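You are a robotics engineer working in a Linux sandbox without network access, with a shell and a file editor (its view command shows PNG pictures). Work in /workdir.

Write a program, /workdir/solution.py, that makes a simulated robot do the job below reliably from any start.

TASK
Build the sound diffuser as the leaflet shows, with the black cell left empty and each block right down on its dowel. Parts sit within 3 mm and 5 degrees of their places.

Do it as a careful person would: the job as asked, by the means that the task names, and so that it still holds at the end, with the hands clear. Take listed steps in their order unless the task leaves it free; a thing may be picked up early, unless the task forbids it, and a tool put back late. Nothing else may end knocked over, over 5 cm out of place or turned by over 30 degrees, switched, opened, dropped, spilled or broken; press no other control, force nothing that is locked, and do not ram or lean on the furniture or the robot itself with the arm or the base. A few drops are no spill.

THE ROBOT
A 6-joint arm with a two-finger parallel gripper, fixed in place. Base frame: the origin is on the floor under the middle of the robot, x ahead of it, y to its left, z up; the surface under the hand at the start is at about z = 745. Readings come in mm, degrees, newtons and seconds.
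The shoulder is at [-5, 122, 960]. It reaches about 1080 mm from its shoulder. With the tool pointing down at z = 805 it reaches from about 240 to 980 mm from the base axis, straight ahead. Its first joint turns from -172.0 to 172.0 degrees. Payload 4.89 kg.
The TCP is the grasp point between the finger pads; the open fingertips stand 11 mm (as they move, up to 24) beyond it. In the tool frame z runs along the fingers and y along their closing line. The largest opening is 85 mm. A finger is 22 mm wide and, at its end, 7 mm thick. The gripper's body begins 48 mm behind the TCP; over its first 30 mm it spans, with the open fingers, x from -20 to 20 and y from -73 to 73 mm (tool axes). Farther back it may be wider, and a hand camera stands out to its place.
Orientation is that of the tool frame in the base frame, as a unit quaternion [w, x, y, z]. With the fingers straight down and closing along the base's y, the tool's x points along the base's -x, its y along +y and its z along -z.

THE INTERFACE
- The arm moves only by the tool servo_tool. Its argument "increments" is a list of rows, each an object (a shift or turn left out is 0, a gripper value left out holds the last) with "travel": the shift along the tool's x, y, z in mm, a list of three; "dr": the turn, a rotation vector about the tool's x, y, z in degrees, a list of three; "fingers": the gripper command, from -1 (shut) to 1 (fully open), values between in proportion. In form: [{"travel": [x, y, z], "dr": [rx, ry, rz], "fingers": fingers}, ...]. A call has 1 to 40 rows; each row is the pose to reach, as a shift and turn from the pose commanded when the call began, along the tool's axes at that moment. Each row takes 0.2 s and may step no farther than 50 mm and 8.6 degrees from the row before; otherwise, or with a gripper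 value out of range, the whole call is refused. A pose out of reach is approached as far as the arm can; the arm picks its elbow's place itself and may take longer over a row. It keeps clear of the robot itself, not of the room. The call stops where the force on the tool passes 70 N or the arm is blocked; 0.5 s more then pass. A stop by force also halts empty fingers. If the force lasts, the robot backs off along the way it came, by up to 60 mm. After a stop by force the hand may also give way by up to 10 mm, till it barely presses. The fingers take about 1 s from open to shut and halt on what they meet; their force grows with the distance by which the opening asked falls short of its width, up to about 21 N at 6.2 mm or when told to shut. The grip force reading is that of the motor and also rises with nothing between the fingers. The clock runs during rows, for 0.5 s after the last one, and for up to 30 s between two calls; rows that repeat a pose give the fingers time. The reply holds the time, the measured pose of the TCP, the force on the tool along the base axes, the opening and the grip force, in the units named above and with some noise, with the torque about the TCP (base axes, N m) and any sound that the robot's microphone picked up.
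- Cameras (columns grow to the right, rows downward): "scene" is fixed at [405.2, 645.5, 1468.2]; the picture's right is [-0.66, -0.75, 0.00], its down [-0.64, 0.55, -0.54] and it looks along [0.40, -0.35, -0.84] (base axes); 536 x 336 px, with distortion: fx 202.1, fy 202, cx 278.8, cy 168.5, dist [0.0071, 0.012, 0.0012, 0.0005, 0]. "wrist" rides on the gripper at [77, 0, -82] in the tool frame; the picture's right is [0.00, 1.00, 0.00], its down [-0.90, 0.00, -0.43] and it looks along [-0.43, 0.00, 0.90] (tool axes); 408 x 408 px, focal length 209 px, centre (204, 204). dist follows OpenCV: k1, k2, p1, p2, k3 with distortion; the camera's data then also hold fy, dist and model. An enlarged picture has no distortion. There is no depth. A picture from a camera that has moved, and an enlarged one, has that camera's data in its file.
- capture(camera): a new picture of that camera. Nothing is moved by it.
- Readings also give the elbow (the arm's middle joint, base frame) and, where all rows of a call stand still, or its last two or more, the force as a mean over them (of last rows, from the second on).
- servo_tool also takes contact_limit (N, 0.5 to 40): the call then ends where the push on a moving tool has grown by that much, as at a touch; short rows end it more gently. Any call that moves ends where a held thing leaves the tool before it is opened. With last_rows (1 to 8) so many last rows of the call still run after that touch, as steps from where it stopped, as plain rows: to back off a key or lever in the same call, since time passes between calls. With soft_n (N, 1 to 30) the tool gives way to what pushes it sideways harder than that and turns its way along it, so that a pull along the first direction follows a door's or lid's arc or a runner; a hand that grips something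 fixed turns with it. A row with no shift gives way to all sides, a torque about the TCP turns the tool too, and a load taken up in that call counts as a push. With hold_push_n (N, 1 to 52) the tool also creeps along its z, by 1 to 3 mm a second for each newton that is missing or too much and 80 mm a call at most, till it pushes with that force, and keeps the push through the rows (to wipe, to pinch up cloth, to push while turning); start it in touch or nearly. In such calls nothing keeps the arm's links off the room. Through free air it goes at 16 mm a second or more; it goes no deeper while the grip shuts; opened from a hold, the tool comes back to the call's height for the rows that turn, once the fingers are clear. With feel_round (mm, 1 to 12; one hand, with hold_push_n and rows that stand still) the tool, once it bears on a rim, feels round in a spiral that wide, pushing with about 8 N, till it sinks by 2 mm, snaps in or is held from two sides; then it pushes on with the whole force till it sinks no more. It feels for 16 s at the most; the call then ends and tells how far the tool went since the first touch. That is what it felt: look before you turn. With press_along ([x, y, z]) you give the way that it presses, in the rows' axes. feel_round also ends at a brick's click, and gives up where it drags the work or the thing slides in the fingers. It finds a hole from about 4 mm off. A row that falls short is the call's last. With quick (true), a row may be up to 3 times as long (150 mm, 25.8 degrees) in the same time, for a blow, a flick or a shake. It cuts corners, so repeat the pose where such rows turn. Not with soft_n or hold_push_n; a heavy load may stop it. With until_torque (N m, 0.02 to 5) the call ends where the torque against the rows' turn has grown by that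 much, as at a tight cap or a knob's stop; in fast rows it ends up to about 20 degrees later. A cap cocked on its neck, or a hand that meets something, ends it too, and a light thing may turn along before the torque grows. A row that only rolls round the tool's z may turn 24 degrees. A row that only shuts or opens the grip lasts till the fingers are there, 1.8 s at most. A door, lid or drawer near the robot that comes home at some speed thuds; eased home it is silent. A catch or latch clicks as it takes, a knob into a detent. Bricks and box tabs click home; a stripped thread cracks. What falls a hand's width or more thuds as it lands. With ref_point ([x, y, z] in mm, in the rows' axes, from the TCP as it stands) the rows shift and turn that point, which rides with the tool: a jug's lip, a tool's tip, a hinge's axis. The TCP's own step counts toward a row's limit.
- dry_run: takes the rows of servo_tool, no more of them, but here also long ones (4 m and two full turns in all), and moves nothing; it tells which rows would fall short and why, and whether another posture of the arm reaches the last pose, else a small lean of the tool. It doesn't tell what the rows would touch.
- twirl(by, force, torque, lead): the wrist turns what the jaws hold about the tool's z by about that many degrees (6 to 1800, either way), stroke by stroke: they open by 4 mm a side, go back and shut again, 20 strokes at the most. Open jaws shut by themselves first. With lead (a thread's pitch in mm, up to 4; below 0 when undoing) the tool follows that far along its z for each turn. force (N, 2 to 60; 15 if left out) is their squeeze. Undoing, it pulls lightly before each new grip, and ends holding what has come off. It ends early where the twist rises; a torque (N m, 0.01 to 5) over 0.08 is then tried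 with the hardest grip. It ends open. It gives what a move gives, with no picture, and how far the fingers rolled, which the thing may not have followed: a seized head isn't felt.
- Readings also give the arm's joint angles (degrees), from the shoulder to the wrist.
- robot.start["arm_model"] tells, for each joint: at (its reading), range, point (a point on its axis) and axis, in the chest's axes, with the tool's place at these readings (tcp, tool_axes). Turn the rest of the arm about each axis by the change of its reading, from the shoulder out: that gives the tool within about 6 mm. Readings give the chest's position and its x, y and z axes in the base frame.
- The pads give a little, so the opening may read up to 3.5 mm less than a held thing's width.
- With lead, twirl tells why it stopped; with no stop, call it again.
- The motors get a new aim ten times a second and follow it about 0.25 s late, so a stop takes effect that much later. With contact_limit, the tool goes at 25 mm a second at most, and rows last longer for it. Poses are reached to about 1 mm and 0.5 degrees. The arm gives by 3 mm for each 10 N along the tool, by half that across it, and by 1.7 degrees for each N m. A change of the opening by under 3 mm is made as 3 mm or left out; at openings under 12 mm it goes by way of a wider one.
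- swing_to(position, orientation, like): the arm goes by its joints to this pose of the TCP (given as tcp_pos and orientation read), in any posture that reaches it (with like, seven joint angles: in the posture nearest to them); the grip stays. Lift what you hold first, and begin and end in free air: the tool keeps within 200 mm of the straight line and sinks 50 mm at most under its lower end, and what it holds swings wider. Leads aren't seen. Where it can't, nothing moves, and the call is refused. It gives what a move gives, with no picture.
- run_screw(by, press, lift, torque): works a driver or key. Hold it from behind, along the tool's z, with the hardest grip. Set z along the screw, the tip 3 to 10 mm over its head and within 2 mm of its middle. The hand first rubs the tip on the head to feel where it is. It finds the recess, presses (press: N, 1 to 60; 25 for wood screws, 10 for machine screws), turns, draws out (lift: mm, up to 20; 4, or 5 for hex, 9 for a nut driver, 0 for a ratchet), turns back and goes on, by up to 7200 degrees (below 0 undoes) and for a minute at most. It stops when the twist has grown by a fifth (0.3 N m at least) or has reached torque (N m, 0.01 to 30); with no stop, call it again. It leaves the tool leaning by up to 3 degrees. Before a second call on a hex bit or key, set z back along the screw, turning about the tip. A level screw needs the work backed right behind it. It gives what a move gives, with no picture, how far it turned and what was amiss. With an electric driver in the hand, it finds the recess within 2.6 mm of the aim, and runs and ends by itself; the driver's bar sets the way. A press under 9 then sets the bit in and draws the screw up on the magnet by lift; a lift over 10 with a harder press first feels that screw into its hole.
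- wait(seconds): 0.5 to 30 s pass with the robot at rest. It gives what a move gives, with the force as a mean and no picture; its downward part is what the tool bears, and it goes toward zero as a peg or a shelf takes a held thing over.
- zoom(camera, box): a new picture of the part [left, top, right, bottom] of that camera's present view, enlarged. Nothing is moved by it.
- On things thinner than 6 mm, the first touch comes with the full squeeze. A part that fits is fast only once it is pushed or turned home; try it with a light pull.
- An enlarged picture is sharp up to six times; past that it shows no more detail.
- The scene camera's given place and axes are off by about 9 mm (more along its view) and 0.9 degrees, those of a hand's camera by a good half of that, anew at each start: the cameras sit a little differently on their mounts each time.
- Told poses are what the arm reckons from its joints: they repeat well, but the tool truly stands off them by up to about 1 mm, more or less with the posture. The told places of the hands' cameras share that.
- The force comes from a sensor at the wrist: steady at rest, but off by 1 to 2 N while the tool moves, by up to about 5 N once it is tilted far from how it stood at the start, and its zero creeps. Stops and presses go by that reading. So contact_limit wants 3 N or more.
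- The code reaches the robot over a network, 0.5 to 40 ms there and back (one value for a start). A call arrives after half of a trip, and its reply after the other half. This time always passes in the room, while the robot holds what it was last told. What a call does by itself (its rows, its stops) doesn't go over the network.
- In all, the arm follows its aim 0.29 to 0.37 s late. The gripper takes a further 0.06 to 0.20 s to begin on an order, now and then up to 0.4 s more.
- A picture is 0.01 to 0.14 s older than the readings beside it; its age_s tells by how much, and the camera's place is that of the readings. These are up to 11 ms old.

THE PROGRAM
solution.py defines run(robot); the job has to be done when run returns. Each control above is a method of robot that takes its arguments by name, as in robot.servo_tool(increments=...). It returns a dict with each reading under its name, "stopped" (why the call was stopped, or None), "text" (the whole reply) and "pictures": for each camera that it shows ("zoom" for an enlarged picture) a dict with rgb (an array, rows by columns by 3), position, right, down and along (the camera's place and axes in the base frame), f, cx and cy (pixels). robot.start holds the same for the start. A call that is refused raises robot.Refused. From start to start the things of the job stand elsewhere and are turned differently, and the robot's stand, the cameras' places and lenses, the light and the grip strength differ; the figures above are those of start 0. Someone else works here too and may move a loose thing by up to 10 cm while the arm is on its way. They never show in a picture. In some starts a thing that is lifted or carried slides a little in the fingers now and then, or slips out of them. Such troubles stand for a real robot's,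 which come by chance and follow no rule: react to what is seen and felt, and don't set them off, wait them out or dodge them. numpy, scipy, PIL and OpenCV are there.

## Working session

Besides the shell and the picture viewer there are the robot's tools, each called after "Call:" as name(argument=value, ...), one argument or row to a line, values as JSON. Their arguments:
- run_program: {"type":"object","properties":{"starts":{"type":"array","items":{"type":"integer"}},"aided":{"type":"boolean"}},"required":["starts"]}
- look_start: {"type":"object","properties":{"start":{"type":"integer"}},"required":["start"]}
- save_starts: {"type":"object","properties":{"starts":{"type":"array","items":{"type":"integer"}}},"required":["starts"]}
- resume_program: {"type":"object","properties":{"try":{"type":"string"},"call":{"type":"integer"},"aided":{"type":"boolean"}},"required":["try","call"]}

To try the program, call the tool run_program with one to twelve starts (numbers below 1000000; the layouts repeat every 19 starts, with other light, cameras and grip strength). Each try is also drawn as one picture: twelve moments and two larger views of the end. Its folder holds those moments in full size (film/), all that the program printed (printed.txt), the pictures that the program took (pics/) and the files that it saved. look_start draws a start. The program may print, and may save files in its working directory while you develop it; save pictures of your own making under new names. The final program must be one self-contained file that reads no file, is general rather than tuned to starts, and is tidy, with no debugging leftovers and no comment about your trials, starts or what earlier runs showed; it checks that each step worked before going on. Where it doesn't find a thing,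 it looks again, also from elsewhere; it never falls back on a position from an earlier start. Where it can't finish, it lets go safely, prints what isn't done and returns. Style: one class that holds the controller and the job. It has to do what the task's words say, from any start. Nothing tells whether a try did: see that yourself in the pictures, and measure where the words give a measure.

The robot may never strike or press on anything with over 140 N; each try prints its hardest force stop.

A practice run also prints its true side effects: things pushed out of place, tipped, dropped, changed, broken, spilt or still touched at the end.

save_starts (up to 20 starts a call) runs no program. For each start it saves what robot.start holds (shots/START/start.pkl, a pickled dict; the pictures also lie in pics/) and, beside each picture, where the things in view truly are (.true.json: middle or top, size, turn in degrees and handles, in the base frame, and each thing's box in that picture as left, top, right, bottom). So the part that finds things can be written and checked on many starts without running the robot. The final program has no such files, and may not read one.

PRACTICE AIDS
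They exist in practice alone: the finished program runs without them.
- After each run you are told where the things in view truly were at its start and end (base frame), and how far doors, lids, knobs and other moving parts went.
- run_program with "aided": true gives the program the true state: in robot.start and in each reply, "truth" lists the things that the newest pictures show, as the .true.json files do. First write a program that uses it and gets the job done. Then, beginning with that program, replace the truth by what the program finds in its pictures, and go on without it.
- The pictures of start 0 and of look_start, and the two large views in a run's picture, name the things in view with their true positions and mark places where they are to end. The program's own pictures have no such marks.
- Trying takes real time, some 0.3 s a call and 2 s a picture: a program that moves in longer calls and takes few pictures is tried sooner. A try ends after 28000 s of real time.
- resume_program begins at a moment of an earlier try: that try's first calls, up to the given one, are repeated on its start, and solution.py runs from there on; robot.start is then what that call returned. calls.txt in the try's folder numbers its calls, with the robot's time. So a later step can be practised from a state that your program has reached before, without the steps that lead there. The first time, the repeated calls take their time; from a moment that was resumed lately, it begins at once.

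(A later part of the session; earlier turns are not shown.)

```bash
cd /workdir; ls; wc -l main.py dev/wrap.py; cat main.py
```

```text
__pycache__
dev
main.py
pics
runs
shots
solution.py
start0
summ.py
summ2.py
 1313 main.py
   76 dev/wrap.py
 1389 total
"""Builds the sound diffuser: reads the leaflet's map and sets each block on its dowel.

Lengths are in mm and angles in degrees. A pose is a 4 x 4 matrix in the base frame. A set of
boxes is a pair: their poses, and their half sizes followed by a rounding radius.
"""
import itertools
from types import SimpleNamespace

import cv2
import numpy as np
from scipy.spatial.transform import Rotation

# The blocks, in the order of the leaflet's steps: cream, teal, brown and orange.
NAMES = ('short', 'medium', 'long', 'longest')
LENGTHS = (30.0, 52.0, 74.0, 96.0)
WIDTH = 40.0
BLACK = -1

# The board; heights count from the table.
TABLE = 745.0
PITCH = 41.0
RIM_INNER, RIM_OUTER = 82.5, 94.5
PLATE_TOP, RIM_TOP, DOWEL_TOP = 15.0, 25.0, 29.0
CELLS = list(itertools.product(range(4), repeat=2))

# The leaflet's card and the map on it, from the middle of the card's foot.
CARD_WIDTH, CARD_HEIGHT, CARD_LEAN = 440.0, 306.0, 30.0
MAP_MIDDLE, MAP_SIZE = (130.0, 67.0), 104.0

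OPEN = 85.0
RELEASE = 49.0
UP = np.array([0.0, 0.0, 1.0])


def pose(position=(0, 0, 0), turn=(0, 0, 0)):
    result = np.eye(4)
    result[:3, :3] = cv2.Rodrigues(np.radians(np.array(turn, float)))[0]
    result[:3, 3] = position
    return result


def tool_pose(position, heading, lean=0.0):
    """The tool pointing down, its camera facing the heading, its tip leaning that way."""
    return pose(position, (0, 0, heading)) @ pose(turn=(0, 180 - lean, 0))


def shifted(frame, by):
    return pose(by) @ frame


def nudged(frame, by):
    """The frame shifted by by[:3] and turned about its own origin by by[3:], in base axes."""
    result = pose(turn=by[3:]) @ frame
    result[:3, 3] = frame[:3, 3] + by[:3]
    return result


def difference(goal, frame):
    """The nudge that takes the frame to the goal."""
    turn = Rotation.from_matrix(goal[:3, :3] @ frame[:3, :3].T).as_rotvec(degrees=True)
    return np.r_[goal[:3, 3] - frame[:3, 3], turn]


def transform(frame, points):
    return np.asarray(points, float) @ frame[:3, :3].T + frame[:3, 3]


def bearing(vector):
    return float(np.degrees(np.arctan2(vector[1], vector[0])))


def unit(vectors):
    return vectors / (np.linalg.norm(vectors, axis=-1, keepdims=True) + 1e-9)


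def ramp(values, zero, one):
    return np.clip((values - zero) / (one - zero), 0, 1)


def boxes(frame, *spans):
    """Boxes that lie along the frame's axes, each as (x from, x to, y from, y to, z from, z to)."""
    spans = np.array(spans, float).reshape(-1, 3, 2)
    frames = np.tile(frame, (len(spans), 1, 1))
    frames[:, :3, 3] = transform(frame, spans.mean(2))
    return frames, np.c_[abs(spans[..., 1] - spans[..., 0]) / 2, np.zeros(len(spans))]


def rod(start, end, radius):
    along = unit(end - start)
    side = unit(np.cross(along, np.eye(3)[abs(along).argmin()]))
    frame = np.eye(4)
    frame[:3] = np.c_[along, side, np.cross(along, side), (start + end) / 2]
    return frame[None], np.array([[np.linalg.norm(end - start) / 2, 0, 0, radius]])


def joined(sets):
    sets = [(np.zeros((0, 4, 4)), np.zeros((0, 4)))] + list(sets)
    return np.concatenate([s[0] for s in sets]), np.concatenate([s[1] for s in sets])


def lowest(solid):
    frames, sizes = solid
    return float((frames[:, 2, 3] - (abs(frames[:, 2, :3]) * sizes[:, :3]).sum(1)).min())


def gap(first, second, enough=25.0):
    """The least distance between two sets of boxes, by separating axes; below 0 they overlap."""
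    (frames_a, sizes_a), (frames_b, sizes_b) = first, second
    apart = frames_b[None, :, :3, 3] - frames_a[:, None, :3, 3]
    bound_a = np.linalg.norm(sizes_a[:, :3], axis=1) + sizes_a[:, 3]
    bound_b = np.linalg.norm(sizes_b[:, :3], axis=1) + sizes_b[:, 3]
    i, j = np.nonzero(np.linalg.norm(apart, axis=2) - bound_a[:, None] - bound_b < enough)
    if not len(i):
        return enough
    a, b = frames_a[i, :3, :3], frames_b[j, :3, :3]
    rows_a, rows_b = a.transpose(0, 2, 1), b.transpose(0, 2, 1)
    crossed = np.cross(rows_a[:, :, None], rows_b[:, None]).reshape(-1, 9, 3)
    crossed = np.where(np.linalg.norm(crossed, axis=2, keepdims=True) > 1e-3, unit(crossed),
                       rows_a[:, :1])
    axes = np.concatenate([rows_a, rows_b, crossed], axis=1)
    spaces = (abs(axes @ apart[i, j, :, None]) - abs(axes @ a) @ sizes_a[i, :3, None]
              - abs(axes @ b) @ sizes_b[j, :3, None])
    return float(min(enough, (spaces.max((1, 2)) - sizes_a[i, 3] - sizes_b[j, 3]).min()))


def hidden(eye, points, solid, margin=1.0):
    """Which of the points have one of the boxes between them and the eye."""
    frames, sizes = solid
    if not len(frames) or not len(points):
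        return np.zeros(len(points), bool)
    start = (eye - frames[:, :3, 3])[:, None] @ frames[:, :3, :3]
    way = (points - eye) @ frames[:, :3, :3] + 1e-9
    half = sizes[:, None, :3] + margin
    low, high = (-half - start) / way, (half - start) / way
    enter, leave = np.minimum(low, high).max(2), np.maximum(low, high).min(2)
    return ((enter < leave) & (enter > 0) & (enter < 1)).any(0)


def sample(image, pixels):
    grid = np.asarray(pixels, np.float32).reshape(-1, pixels.shape[-2], 2)
    values = cv2.remap(image, grid, None, cv2.INTER_LINEAR, borderMode=cv2.BORDER_REPLICATE)
    return values.reshape(pixels.shape[:-1] + image.shape[2:])


def half_size(kind):
    return np.array([WIDTH, WIDTH, LENGTHS[kind]]) / 2


def block_box(kind, frame):
    return frame[None], np.r_[half_size(kind), 0][None]


def fingertip(opening):
    """How far the fingertips stand beyond the TCP; they swing on links as they shut."""
    return float(np.sqrt(57.5 ** 2 - (opening / 2 - 5.7) ** 2)) - 33.2


def finger_boxes(tool, opening):
    inner, tip = opening / 2, fingertip(opening)
    spans = [(-20, 20, -73, 73, -103, -48)]
    for side in (-1, 1):
        for wide, near, far, top, bottom in ((11.5, 0, 7.5, 39, 0), (8, 0, 15, 42, 6.5),
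                                             (14, -2, 21, 48, 38), (16, -8, 36, 65, 44)):
            spans.append((-wide, wide, side * (inner + near), side * (inner + far),
                          tip - top, tip - bottom))
    return boxes(tool, *spans)


def hand_boxes(tool, opening):
    """The fingers, the gripper's neck, the housing on its back, the camera and its bracket."""
    return joined([finger_boxes(tool, opening),
                   boxes(tool, (-39, 39, -39, 39, -170, -103), (-57, -32, -19, 19, -131, -86),
                         (64, 107, -20, 20, -124, -76), (38, 70, -10, 10, -135, -108))])


class DiffuserBuilder:
    """The controller and the job."""

    def __init__(self, robot):
        self.robot = robot
        self.note(robot.start)
        self.aim = self.tool.copy()
        self.measure_arm(robot.start)
        self.mount_error = np.eye(4)
        self.tint = None
        self.table = TABLE
        self.board = None
        self.black_cell = None
        self.leaflet = None
        self.pattern = None
        self.loose = []
        self.placed = {}
        self.held = None
        self.spots = []

    # ---------------------------------------------------------------- the arm

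    def note(self, reply):
        w, x, y, z = reply['orientation']
        self.tool = pose(reply['tcp_pos'], Rotation.from_quat([x, y, z, w]).as_rotvec(degrees=True))
        self.opening = float(reply['finger_gap'])

    def measure_arm(self, start):
        """Takes the links' lengths and the camera's mount from the start's readings."""
        model = start['arm_model']
        chest = np.array(start['chest position'])
        base, shoulder, _, elbow, first, second, third = np.array(model['point']) + chest
        across = np.array(model['axis'][1])
        tool = pose(np.array(model['tcp']) + chest,
                    Rotation.from_matrix(np.array(model['tool_axes']).T).as_rotvec(degrees=True))
        self.arm = SimpleNamespace(
            base=base, offset=(second - base) @ across,
            upper=np.linalg.norm(np.cross(elbow - shoulder, across)),
            fore=np.linalg.norm(np.cross(first - elbow, across)),
            wrist=(third - second) @ unit(np.cross(tool[:3, 2], across)),
            hand=(tool[:3, 3] - second) @ tool[:3, 2])
        self.mount = np.linalg.inv(self.tool) @ self.told_pose(start['pictures']['wrist'])

    def posture(self, tool, least_bend=18.0):
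        """The arm's joints for a tool pose, or None where that is out of easy reach."""
        arm = self.arm
        centre = tool[:3, 3] - arm.hand * tool[:3, 2]
        out = centre - arm.base
        radius = np.hypot(out[0], out[1])
        if radius < 2 * abs(arm.offset):
            return None
        swing = np.arctan2(out[1], out[0]) - np.arcsin(arm.offset / radius)
        ahead = np.array([np.cos(swing), np.sin(swing), 0])
        across = np.array([-ahead[1], ahead[0], 0])
        link = unit(np.cross(tool[:3, 2], across))
        wrist = centre - arm.wrist * link - arm.offset * across
        far, high = (wrist - arm.base) @ ahead, wrist[2] - arm.base[2]
        cosine = (far ** 2 + high ** 2 - arm.upper ** 2 - arm.fore ** 2) / (2 * arm.upper * arm.fore)
        roll = bearing([-link @ tool[:3, 0], link @ tool[:3, 1]])
        if not -0.85 < cosine < np.cos(np.radians(least_bend)) or abs(roll) > 190 - least_bend:
            return None
        bend = np.arccos(cosine)
        lean = np.arctan2(far, high) - np.arctan2(arm.fore * np.sin(bend), arm.upper + arm.fore * cosine)
        elbow = arm.base + arm.upper * (np.sin(lean) * ahead + np.cos(lean) * UP)
        return SimpleNamespace(heading=np.degrees(swing) - roll, roll=roll, elbow=elbow, wrist=wrist,
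                               centre=centre, link=link, across=across)

    def arm_boxes(self, tool, joints):
        knuckle = joints.wrist + self.arm.offset * joints.across
        return joined([rod(joints.elbow, joints.wrist, 45),
                       rod(joints.wrist - 25 * joints.across, knuckle, 44),
                       rod(knuckle - 25 * joints.link, joints.centre, 44),
                       rod(joints.centre - 25 * tool[:3, 2], tool[:3, 3] - 150 * tool[:3, 2], 42)])

    def within_reach(self, tool):
        """The pose, drawn toward the robot as far as is needed to reach it."""
        inward = unit((self.arm.base - tool[:3, 3]) * (1, 1, 0))
        for by in range(0, 400, 10):
            if self.posture(shifted(tool, inward * by)):
                return shifted(tool, inward * by)
        return None

    def servo(self, path, opening=None, touch=None):
        """Runs through the poses, a row each. Tells whether nothing stopped the arm."""
        path = list(path)
        while path:
            rows = []
            for frame in path[:40]:
                step = difference(np.linalg.inv(self.aim) @ frame, np.eye(4))
                if np.linalg.norm(step[3:]) > 160:
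                    break
                rows.append({'travel': step[:3].tolist(), 'dr': step[3:].tolist()})
                if opening is not None:
                    rows[-1]['fingers'] = float(np.clip(2 * opening / OPEN - 1, -1, 1))
            options = {} if touch is None else {'contact_limit': touch}
            reply = self.robot.servo_tool(increments=rows, **options)
            self.note(reply)
            self.track_aim([self.aim] + path[:len(rows)], bool(reply['stopped']))
            if reply['stopped']:
                return False
            path = path[len(rows):]
        return True

    def track_aim(self, path, stopped):
        """Keeps the pose that is commanded, from which the next call's rows count."""
        aim = path[-1]
        if stopped:
            between = [nudged(a, difference(b, a) * share) for a, b in zip(path, path[1:])
                       for share in np.linspace(0, 1, 9)]
            aim = min(between, key=lambda frame: np.linalg.norm(difference(self.tool, frame)))
        error = difference(self.tool, aim)
        near = np.linalg.norm(error[:3]) < 2.0 and np.linalg.norm(error[3:]) < 1.0
        self.aim = nudged(aim, error * (0.25 if near else 1.0))

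    def leg(self, start, goal, step=32.0, gentle=True):
        """Poses along a straight line, turning the way that the wrist's range allows."""
        first, last = self.posture(start, 0), self.posture(goal, 0)
        spin = last.heading - first.heading if first and last else 0.0
        rest = difference(nudged(goal, np.r_[0, 0, 0, 0, 0, -spin]), start)
        turn = np.hypot(abs(spin) + abs(rest[5]), np.linalg.norm(rest[3:5]))
        count = max(np.linalg.norm(rest[:3]) / step, turn / 7.5, 1e-3)
        if gentle:
            rows = np.arange(int(np.ceil(count + 1.2)))
            weights = np.minimum(1, 0.35 * (1 + np.minimum(rows, rows[::-1])))
            weights = np.r_[weights, [0.35] * int(np.ceil(max(0, count - weights.sum()) / 0.35))]
        else:
            weights = np.ones(int(np.ceil(count)))
        return [nudged(nudged(start, rest * share), np.r_[0, 0, 0, 0, 0, spin * share])
                for share in np.cumsum(weights) / weights.sum()]

    def line(self, goal, step=32.0, opening=None, touch=None):
        return self.servo(self.leg(self.aim, goal, step, touch is None), opening, touch)

    def set_fingers(self, opening):
        for _ in range(3):
            self.servo([self.aim], opening)
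            if opening == 0 or abs(self.opening - opening) < 3.5:
                break

    # ---------------------------------------------------------------- keeping clear

    def board_boxes(self):
        spans = [(-RIM_OUTER, RIM_OUTER, -RIM_OUTER, RIM_OUTER, 0, PLATE_TOP)]
        for side in (-1, 1):
            spans.append((side * RIM_INNER, side * RIM_OUTER, -RIM_OUTER, RIM_OUTER, 0, RIM_TOP))
            spans.append((-RIM_OUTER, RIM_OUTER, side * RIM_INNER, side * RIM_OUTER, 0, RIM_TOP))
        for cell in CELLS:
            if cell != self.black_cell and cell not in self.placed:
                x, y = (np.array(cell) - 1.5) * PITCH
                spans.append((x - 4, x + 4, y - 4, y + 4, PLATE_TOP, DOWEL_TOP))
        return boxes(self.board, *spans)

    def placed_boxes(self, but=None):
        return joined(block_box(kind, self.seat(cell, kind))
                      for cell, kind in self.placed.items() if cell != but)

    def loose_boxes(self, but=()):
        return joined(block_box(block.kind, block.pose) for block in self.loose
                      if not any(block is other for other in but))

    def leaflet_boxes(self, margin=0.0):
        if self.leaflet is None:
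            return joined([])
        side = CARD_WIDTH / 2 + margin
        return joined([boxes(self.leaflet, (-side, side, 0, 170, 0, 20)),
                       boxes(self.leaflet @ pose(turn=(90 - CARD_LEAN, 0, 0)),
                             (-side, side, 0, CARD_HEIGHT + margin, -60, margin))])

    def obstacles(self, but=()):
        if self.board is None:
< truncated lines 360-1009 >
...), (0, 1)):
            tops = []
            for side in (-1, 1):
                other = (cell[0] + side * way[0], cell[1] + side * way[1])
                tops.append(PLATE_TOP + LENGTHS[placed[other]] if other in placed else RIM_TOP)
            depths.append(PLATE_TOP + LENGTHS[kind] - max(tops))
        return depths

    def cell_order(self, kind):
        """The kind's open cells, in an order that leaves each one room for the fingers."""
        def merit(order):
            placed, best, free = dict(self.placed), [], 0
            for cell in order:
                depths = self.room_beside(cell, kind, placed)
                best.append(min(max(depths), 35))
                free += min(depths) > 10
                placed[cell] = kind
            return min(best), sum(best), free

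        cells = [cell for cell, wanted in self.pattern.items() if wanted == kind and cell not in self.placed]
        return list(max(itertools.islice(itertools.permutations(cells), 5040), key=merit)) if cells else []

    def entry_height(self, cell):
        """How far above its seat a block clears the dowel and the blocks round the cell."""
        near = [LENGTHS[kind] for other, kind in self.placed.items()
                if abs(np.subtract(other, cell)).max() <= 1]
        return max(near + [DOWEL_TOP - PLATE_TOP])

    def set_downs(self, load, target, above, least_room=1.8):
        """The poses of the load, a quarter turn apart, in which the hand can set it on the target."""
        obstacles, options = self.obstacles(), []
        now = self.posture(self.aim, 0)
        for quarter in range(4):
            frame = target @ pose(turn=(0, 0, 90 * quarter))
            tool = frame @ np.linalg.inv(load.grip)
            path = [shifted(tool, UP * rise) for rise in (0, above / 2, above)]
            room = min(self.clearance(path, RELEASE, obstacles), self.clearance(path[:1], WIDTH, obstacles))
            if room >= least_room:
                spin = abs(self.posture(tool).heading - now.heading) if now else 0
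                options.append((spin - 40 * min(room, 6), quarter))
        return [quarter for _, quarter in sorted(options)]

    def grasps(self, block, depth, lean, obstacles, least_room):
        """The ways to take a standing block with that grip, each with its cost."""
        grip = self.grip_of(block.kind, depth, lean)
        load = SimpleNamespace(kind=block.kind, grip=np.linalg.inv(grip))
        now = self.posture(self.aim, 0)
        for quarter in range(4):
            tool = block.pose @ pose(turn=(0, 0, 90 * quarter)) @ grip
            joints = self.posture(tool)
            if joints is None or self.clearance([tool], WIDTH, obstacles) < least_room:
                continue
            back = -tool[:3, 2] * (depth + 28)
            path = [shifted(tool, back * share) for share in (0, 0.33, 0.67, 1)]
            lift = self.lift_of(tool, load, obstacles)
            for opening in (60.0, 53.0, 47.0):
                room = self.clearance(path, opening, obstacles)
                if lift and room >= (least_room if opening < 50 else 4):
                    spin = abs(joints.heading - now.heading) if now else 0
                    cost = (abs(lean) - 0.6 * depth + 0.6 * (60 - opening) - 3 * min(room, 6)
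                            + spin / 25 + max(0, abs(joints.roll) - 120) / 10)
                    yield SimpleNamespace(block=block, tool=tool, above=path[-1], opening=opening,
                                          load=load, lift=lift, cost=cost)
                    break

    def lift_of(self, tool, load, obstacles):
        """Corner poses that take a gripped block up clear of the others, straight or toward the robot."""
        rise = self.table + max(LENGTHS) + 20 - lowest(block_box(load.kind, tool @ load.grip))
        first = shifted(tool, UP * 8)
        for top in (self.within_reach(shifted(tool, UP * rise)),
                    shifted(first, -tool[:3, 2] * rise / max(0.5, -tool[2, 2]))):
            if top is not None and self.clearance([first] + self.leg(first, top, 25, False), WIDTH,
                                                  obstacles, load, 12.0) > 1.0:
                return [first, top]
        return None

    def plan_grasp(self, blocks, suits, least_room=1.5, without=()):
        """The best way to take one of the blocks with a grip that suits its goal."""
        if not blocks:
            return None
        kind = blocks[0].kind
        obstacles = [self.obstacles([block, *without]) for block in blocks]
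        depths = (32, 26, 19.5, 16) if kind else (22, 17.5, 14)
        for leans in ((0,), (10, -10), (20, -20), (30, -30), (40, -40), (50, -50), (60, -60)):
            options = []
            for lean, depth in itertools.product(leans, depths):
                load = SimpleNamespace(kind=kind, grip=np.linalg.inv(self.grip_of(kind, depth, lean)))
                if depth >= 14 + abs(lean) / 4 and suits(load):
                    for block, around in zip(blocks, obstacles):
                        options += self.grasps(block, depth, lean, around, least_room)
            if options:
                return min(options, key=lambda option: option.cost)
        return None

    def plan_parking(self, load, away=()):
        """A free spot within easy reach, and the load's pose there."""
        others = [block.pose[:2, 3] for block in self.loose] + list(away)
        scored = []
        for spot in self.spots:
            near = min([np.linalg.norm(spot[:2] - other) for other in others] + [125])
            edge = abs(transform(np.linalg.inv(self.board), spot)[:2]).max() - RIM_OUTER
            card = transform(np.linalg.inv(self.leaflet), spot)[1]
            reach = np.linalg.norm((spot - self.arm.base)[:2])
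            if near > 80 and edge > 55 and card < -90 and 420 < reach < 860:
                scored.append((np.linalg.norm((spot - self.tool[:3, 3])[:2]) - 8 * near, spot))
        for _, spot in sorted(scored, key=lambda item: item[0])[:12]:
            for turn in (0, 45):
                target = pose(spot + UP * LENGTHS[load.kind] / 2, (0, 0, bearing(spot - self.arm.base) + turn))
                for quarter in self.set_downs(load, target, 60, 5.0):
                    return target @ pose(turn=(0, 0, 90 * quarter))
        return None

    # ---------------------------------------------------------------- handling a block

    def pick(self, grasp, suits):
        """Looks at the block from close by, then takes it and lifts it. Tells whether it is held."""
        block = grasp.block
        for _ in range(4):
            if not self.travel(grasp.above, grasp.opening):
                return False
            view = self.look()
            block.blur = np.inf
            self.see_blocks(view)
            if block.view is not view:
                self.loose = [other for other in self.loose if other is not block]
                return False
            grasp = self.plan_grasp([block], suits)
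            if grasp is None:
                return False
            if np.linalg.norm(difference(grasp.above, self.aim) * (1, 1, 0.3, 1, 1, 1)) < 12:
                break
        else:
            return False
        if abs(self.opening - grasp.opening) > 2:
            self.set_fingers(grasp.opening)
        path = self.leg(self.aim, grasp.above, 5, False) + self.leg(grasp.above, grasp.tool, 5, False)
        if self.servo(path, touch=6.0):
            self.set_fingers(0)
            if self.gripping():
                self.loose = [other for other in self.loose if other is not block]
                self.held = self.gripped(grasp)
                path = self.leg(self.aim, grasp.lift[0], 5, False) + self.leg(*grasp.lift, 26)
                self.servo(path)
                return self.still_held()
            self.set_fingers(grasp.opening)
        self.line(grasp.above)
        return False

    def gripping(self):
        return abs(self.opening - WIDTH) < 4

    def gripped(self, grasp):
        """The load as it sits in the hand: the pads have squared it up and centred it."""
        expected = grasp.load.grip
        error = difference(np.linalg.inv(self.tool) @ grasp.tool @ expected, expected)
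        return SimpleNamespace(kind=grasp.load.kind, grip=nudged(expected, error * (1, 0, 1, 0, 1, 0)))

    def still_held(self):
        if self.held and not self.gripping():
            self.held = None
        return self.held is not None

    def check_grip(self):
        """Looks at how the block sits in the fingers now."""
        load = self.held
        frame = self.tool @ load.grip
        view = self.look(transform(frame, (0, 0, LENGTHS[load.kind] / 4)), 62)
        frame, share = self.fit_block([view], view.tool @ load.grip, load.kind, joined([]),
                                      (2, 0.3, 2, 0.2, 2, 0.2), rough=False)
        load.grip = np.linalg.inv(view.tool) @ frame
        return share > 0.6

    def check_board(self):
        view = self.look()
        frame, share = self.fit_board([view], self.board, (0.5, 0.5, 0.05, 1e-3, 1e-3, 0.3), (4, 2, 1))
        if share > 0.5:
            self.board = frame
        return share > 0.5

    def let_go(self, rise):
        self.held = None
        self.set_fingers(RELEASE)
        top = self.within_reach(shifted(self.aim, UP * rise))
        self.line(top)

    def insert(self, cell):
        """Sets the held block down on the cell's dowel. Tells whether it sits there."""
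        load = self.held
        entry = self.entry_height(cell) + 9
        quarters = self.set_downs(load, self.seat(cell, load.kind), entry)
        if not quarters:
            return False
        turn = pose(turn=(0, 0, 90 * quarters[0]))

        def tool_for(rise, aside=(0, 0)):
            frame = self.seat(cell, load.kind) @ pose((*aside, rise)) @ turn
            return frame @ np.linalg.inv(load.grip)

        if not self.travel(tool_for(entry)) or not self.still_held():
            return False
        self.check_grip()
        self.check_board()
        tries = [(0, 0), (0.8, 0), (-0.8, 0), (0, 0.8), (0, -0.8), (0.8, 0.8), (-0.8, -0.8),
                 (0.8, -0.8), (-0.8, 0.8)]
        rise = entry - 2
        for aside in tries:
            step = max(2.5, (rise + 4) / 36)
            path = (self.leg(self.aim, tool_for(rise, aside), 2.5, False)
                    + self.leg(tool_for(rise, aside), tool_for(-4, aside), step, False))
            self.servo(path, touch=5.0)
            if not self.still_held():
                return False
            rise = (self.tool @ load.grip - self.seat(cell, load.kind))[2, 3]
            if rise < 2.0:
                self.placed[cell] = load.kind
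                self.let_go(70)
                return self.check_seat(cell)
            rise += 3
            self.line(shifted(self.aim, UP * 3))
        self.line(tool_for(entry))
        return False

    def check_seat(self, cell):
        view = self.look()
        kind = self.placed[cell]
        seat = self.seat(cell, kind)
        screens = joined([self.placed_boxes(cell), self.loose_boxes()])
        frame, share = self.fit_block([view], seat, kind, screens, (1, 1, 3, 0.1, 0.1, 2), rough=False)
        match = self.examine(view, frame, kind, screens)
        return match.colour > 0.6 and np.linalg.norm(difference(frame, seat)[:3]) < 3

    def park(self, away=()):
        """Stands the held block on a free spot of the table."""
        load = self.held
        target = self.plan_parking(load, away)
        if target is None:
            return False
        if not self.travel(shifted(target, UP * 20) @ np.linalg.inv(load.grip)) or not self.still_held():
            return False
        self.check_grip()
        self.line(shifted(target, UP * 12) @ np.linalg.inv(load.grip))
        self.line(shifted(target, UP * -5) @ np.linalg.inv(load.grip), 2.5, touch=5.0)
        self.loose.append(SimpleNamespace(kind=load.kind, pose=target, blur=9.0, view=None))
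        self.held = None
        self.set_fingers(55)
        self.line(shifted(self.aim, -self.aim[:3, 2] * 60))
        return True

    # ---------------------------------------------------------------- the job

    def fill(self, cell):
        """Brings a block of the map's kind to the cell, moving it or its neighbours first if need be."""
        kind = self.pattern[cell]

        def fits_cell(load):
            return bool(self.set_downs(load, self.seat(cell, kind), self.entry_height(cell) + 9))

        def parks(load):
            return self.plan_parking(load) is not None

        for _ in range(8):
            blocks = [block for block in self.loose if block.kind == kind]
            if not blocks:
                self.survey(1)
                continue
            grasp = self.plan_grasp(blocks, fits_cell)
            if grasp:
                if self.pick(grasp, fits_cell) and self.insert(cell):
                    return True
                if cell in self.placed:
                    return False
            else:
                grasp = self.plan_grasp(blocks, parks) or self.plan_clearing(blocks, parks)
                if grasp is None:
                    return False
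                self.pick(grasp, parks)
            if self.still_held() and not self.park([block.pose[:2, 3] for block in blocks]):
                return False
        return False

    def plan_clearing(self, blocks, parks):
        """A way to take up a neighbour that keeps the fingers from one of the blocks."""
        pairs = sorted(((np.linalg.norm((other.pose - block.pose)[:2, 3]), i, j)
                        for i, block in enumerate(blocks) for j, other in enumerate(self.loose)
                        if other is not block))
        for helps in (True, False):
            for distance, i, j in pairs:
                if distance > 170:
                    break
                other = self.loose[j]
                if helps and not self.plan_grasp([blocks[i]], lambda load: True, without=[other]):
                    continue
                grasp = self.plan_grasp([other], parks)
                if grasp:
                    return grasp
        return None

    def build(self):
        """Does the job. Returns what isn't done, or None."""
        if not self.find_board():
            return 'the board was not found'
        reading = self.find_leaflet()
        if reading is None:
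            return "the leaflet's map could not be read"
        if not self.calibrate():
            return 'the board could not be measured'
        self.leaflet = self.leaflet_pose(reading)[0]
        self.survey(3)
        for kind, name in enumerate(NAMES):
            for cell in self.cell_order(kind):
                if not self.fill(cell):
                    return f'the {name} block of cell {cell} is not set'
        self.visit(self.board[:3, 3], 330)
        return None


def run(robot):
    undone = DiffuserBuilder(robot).build()
    print(f'Not done: {undone}.' if undone else 'The diffuser is built.')
```

```bash
cd /workdir; cat dev/wrap.py; cat dev/mk.sh; ls runs; ls runs/008_start1
```

```text
# ---- practice logging (not part of the final program)
import time as _time, pickle as _pickle, traceback as _tb
_LOG = open('log.txt', 'w', buffering=1)
np.set_printoptions(suppress=True, precision=2, linewidth=200)
_S = SimpleNamespace(t=0.0, calls=0, truth=None, depth=0, reply=None)
def _log(*a): print(f'[{_S.calls:3d} {_S.t:6.1f}]' + ' ' * _S.depth, *a, file=_LOG)
def _p(T): return f'({T[0,3]:.1f},{T[1,3]:.1f},{T[2,3]:.1f} yaw {bearing(T[:3,0]):.1f} tilt {np.degrees(np.arccos(np.clip(T[2,2],-1,1))):.1f})'
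def _f(x):
    if isinstance(x, np.ndarray): return _p(x) if x.shape == (4, 4) else str(x) if x.size < 7 else 'arr'
    if isinstance(x, (float, np.floating)): return f'{x:.2f}'
    if isinstance(x, (tuple, list)): return '(' + ','.join(_f(y) for y in x[:6]) + ')'
    if isinstance(x, SimpleNamespace):
        d = vars(x)
        if 'told' in d: return 'view'
        if 'lift' in d: return f'grasp[k{x.block.kind} at {_p(x.block.pose)} tool {_p(x.tool)} open {x.opening} cost {x.cost:.0f}]'
        if 'kinds' in d: return f'map[{x.kinds.tolist()} doubt {x.doubt:.3f}]'
        return '{' + ','.join(f'{k}={_f(v)}' for k, v in d.items() if k != 'view') + '}'
    if callable(x): return getattr(x, '__name__', 'fn')
    return str(x)
class _Robot:
    def __init__(s, r): s._r = r; s.start = r.start; s.Refused = r.Refused; _S.truth = r.start.get('truth')
    def __getattr__(s, n):
        f = getattr(s._r, n)
        def g(**k):
            r = f(**k); _S.calls += 1; _S.t = r.get('t', _S.t); _S.reply = r
            if r.get('pictures') and r.get('truth') is not None: _S.truth = r['truth']
            snd = [l for l in r['text'].split('\n') if 'sound' in l or 'heard' in l or 'thud' in l]
            if n == 'servo_tool' and (r['stopped'] or snd): _log('stop:', (r['stopped'] or '')[:110], r['tcp_pos'], 'F', r['force'], 'gap', r['finger_gap'], snd or '')
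            return r
        return g
def _true(T):
    if not _S.truth: return ''
    t = min(_S.truth, key=lambda t: np.linalg.norm(np.array(t['centre']) - T[:3, 3]))
    return f"true {t['name'].split()[0]} d={np.array(t['centre']) - T[:3,3]} dyaw={(t['yaw'] - bearing(T[:3,0]) + 45) % 90 - 45:.1f} tilt={t['tilt']}"
def _wrap(name, after=None, before=None, quiet=False):
    if not hasattr(DiffuserBuilder, name): return
    f = getattr(DiffuserBuilder, name)
    def g(self, *a, **k):
        pre = before(self, *a) if before else None
        t0 = _time.process_time(); _S.depth += 1
        try: r = f(self, *a, **k)
        finally: _S.depth -= 1
        if not (quiet and quiet(r)): _log(name, _f(a), '->', _f(r), after(self, r, pre, *a) if after else '', f'cpu {_time.process_time() - t0:.1f}')
        return r
    setattr(DiffuserBuilder, name, g)
for _n in 'spot_board find_board find_leaflet spot_map plan_clearing pick park fill insert stand_up'.split(): _wrap(_n)
_wrap('travel', quiet=bool)
_wrap('plan_grasp')
_wrap('calibrate', lambda s, r, p: f'mount {difference(s.mount_error, np.eye(4))} board {_p(s.board)} black {s.black_cell}')
_wrap('survey', lambda s, r, p, *a: f'leaflet {_p(s.leaflet)} spots {len(s.spots)}\n' + '\n'.join(f'      k{b.kind} {_p(b.pose)} blur {b.blur:.1f} ' + _true0(b.pose) for b in s.loose))
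_wrap('see_blocks', lambda s, r, p, v: f'n={len(s.loose)} (was {p}) fresh {sum(b.view is v for b in s.loose)}', lambda s, v: len(s.loose), quiet=lambda r: False)
_wrap('check_grip', lambda s, r, p, *a: (f'change {difference(s.held.grip, p)} ' + _true(s.tool @ s.held.grip)) if s.held else 'lost', lambda s, *a: s.held.grip.copy())
_wrap('check_board', lambda s, r, p, *a: f'change {difference(s.board, p)[[0,1,2,5]]}', lambda s, *a: s.board.copy())
_wrap('check_seat', lambda s, r, p, c, *a: _true(s.seat(c, s.pattern[c])))
_wrap('look', lambda s, r, p, *a: f'mount drift {difference(np.linalg.inv(r.tool) @ r.told, s.mount)}')
_fit = DiffuserBuilder.fit
def _fit2(self, *a, **k):
    r = _fit(self, *a, **k); _S.fit = r; return r
DiffuserBuilder.fit = _fit2
for _n in ('check_grip', 'check_board', 'check_seat', 'calibrate'):
    def _mk(f):
        def g(self, *a, **k):
            r = f(self, *a, **k); _log('   last fit', _p(_S.fit[0]), f'share {_S.fit[1]:.2f}'); return r
        return g
    setattr(DiffuserBuilder, _n, _mk(getattr(DiffuserBuilder, _n)))
_run = run
def _true0(T):
    keep, _S.truth = _S.truth, _S.truth0
    try: return _true(T)
    finally: _S.truth = keep
def run(robot):
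    _S.truth0 = robot.start.get('truth')
    try: _run(_Robot(robot))
    except Exception: _log(_tb.format_exc()); raise
#!/bin/bash
cd /workdir; cat main.py dev/wrap.py > solution.py; python3 -m py_compile solution.py
002_start1
003_start0
004_start1
004_start20
005_start1
006_start1
007_start3
008_start1
calls.txt
film
film.png
log.txt
pics
printed.txt
solution.py
```

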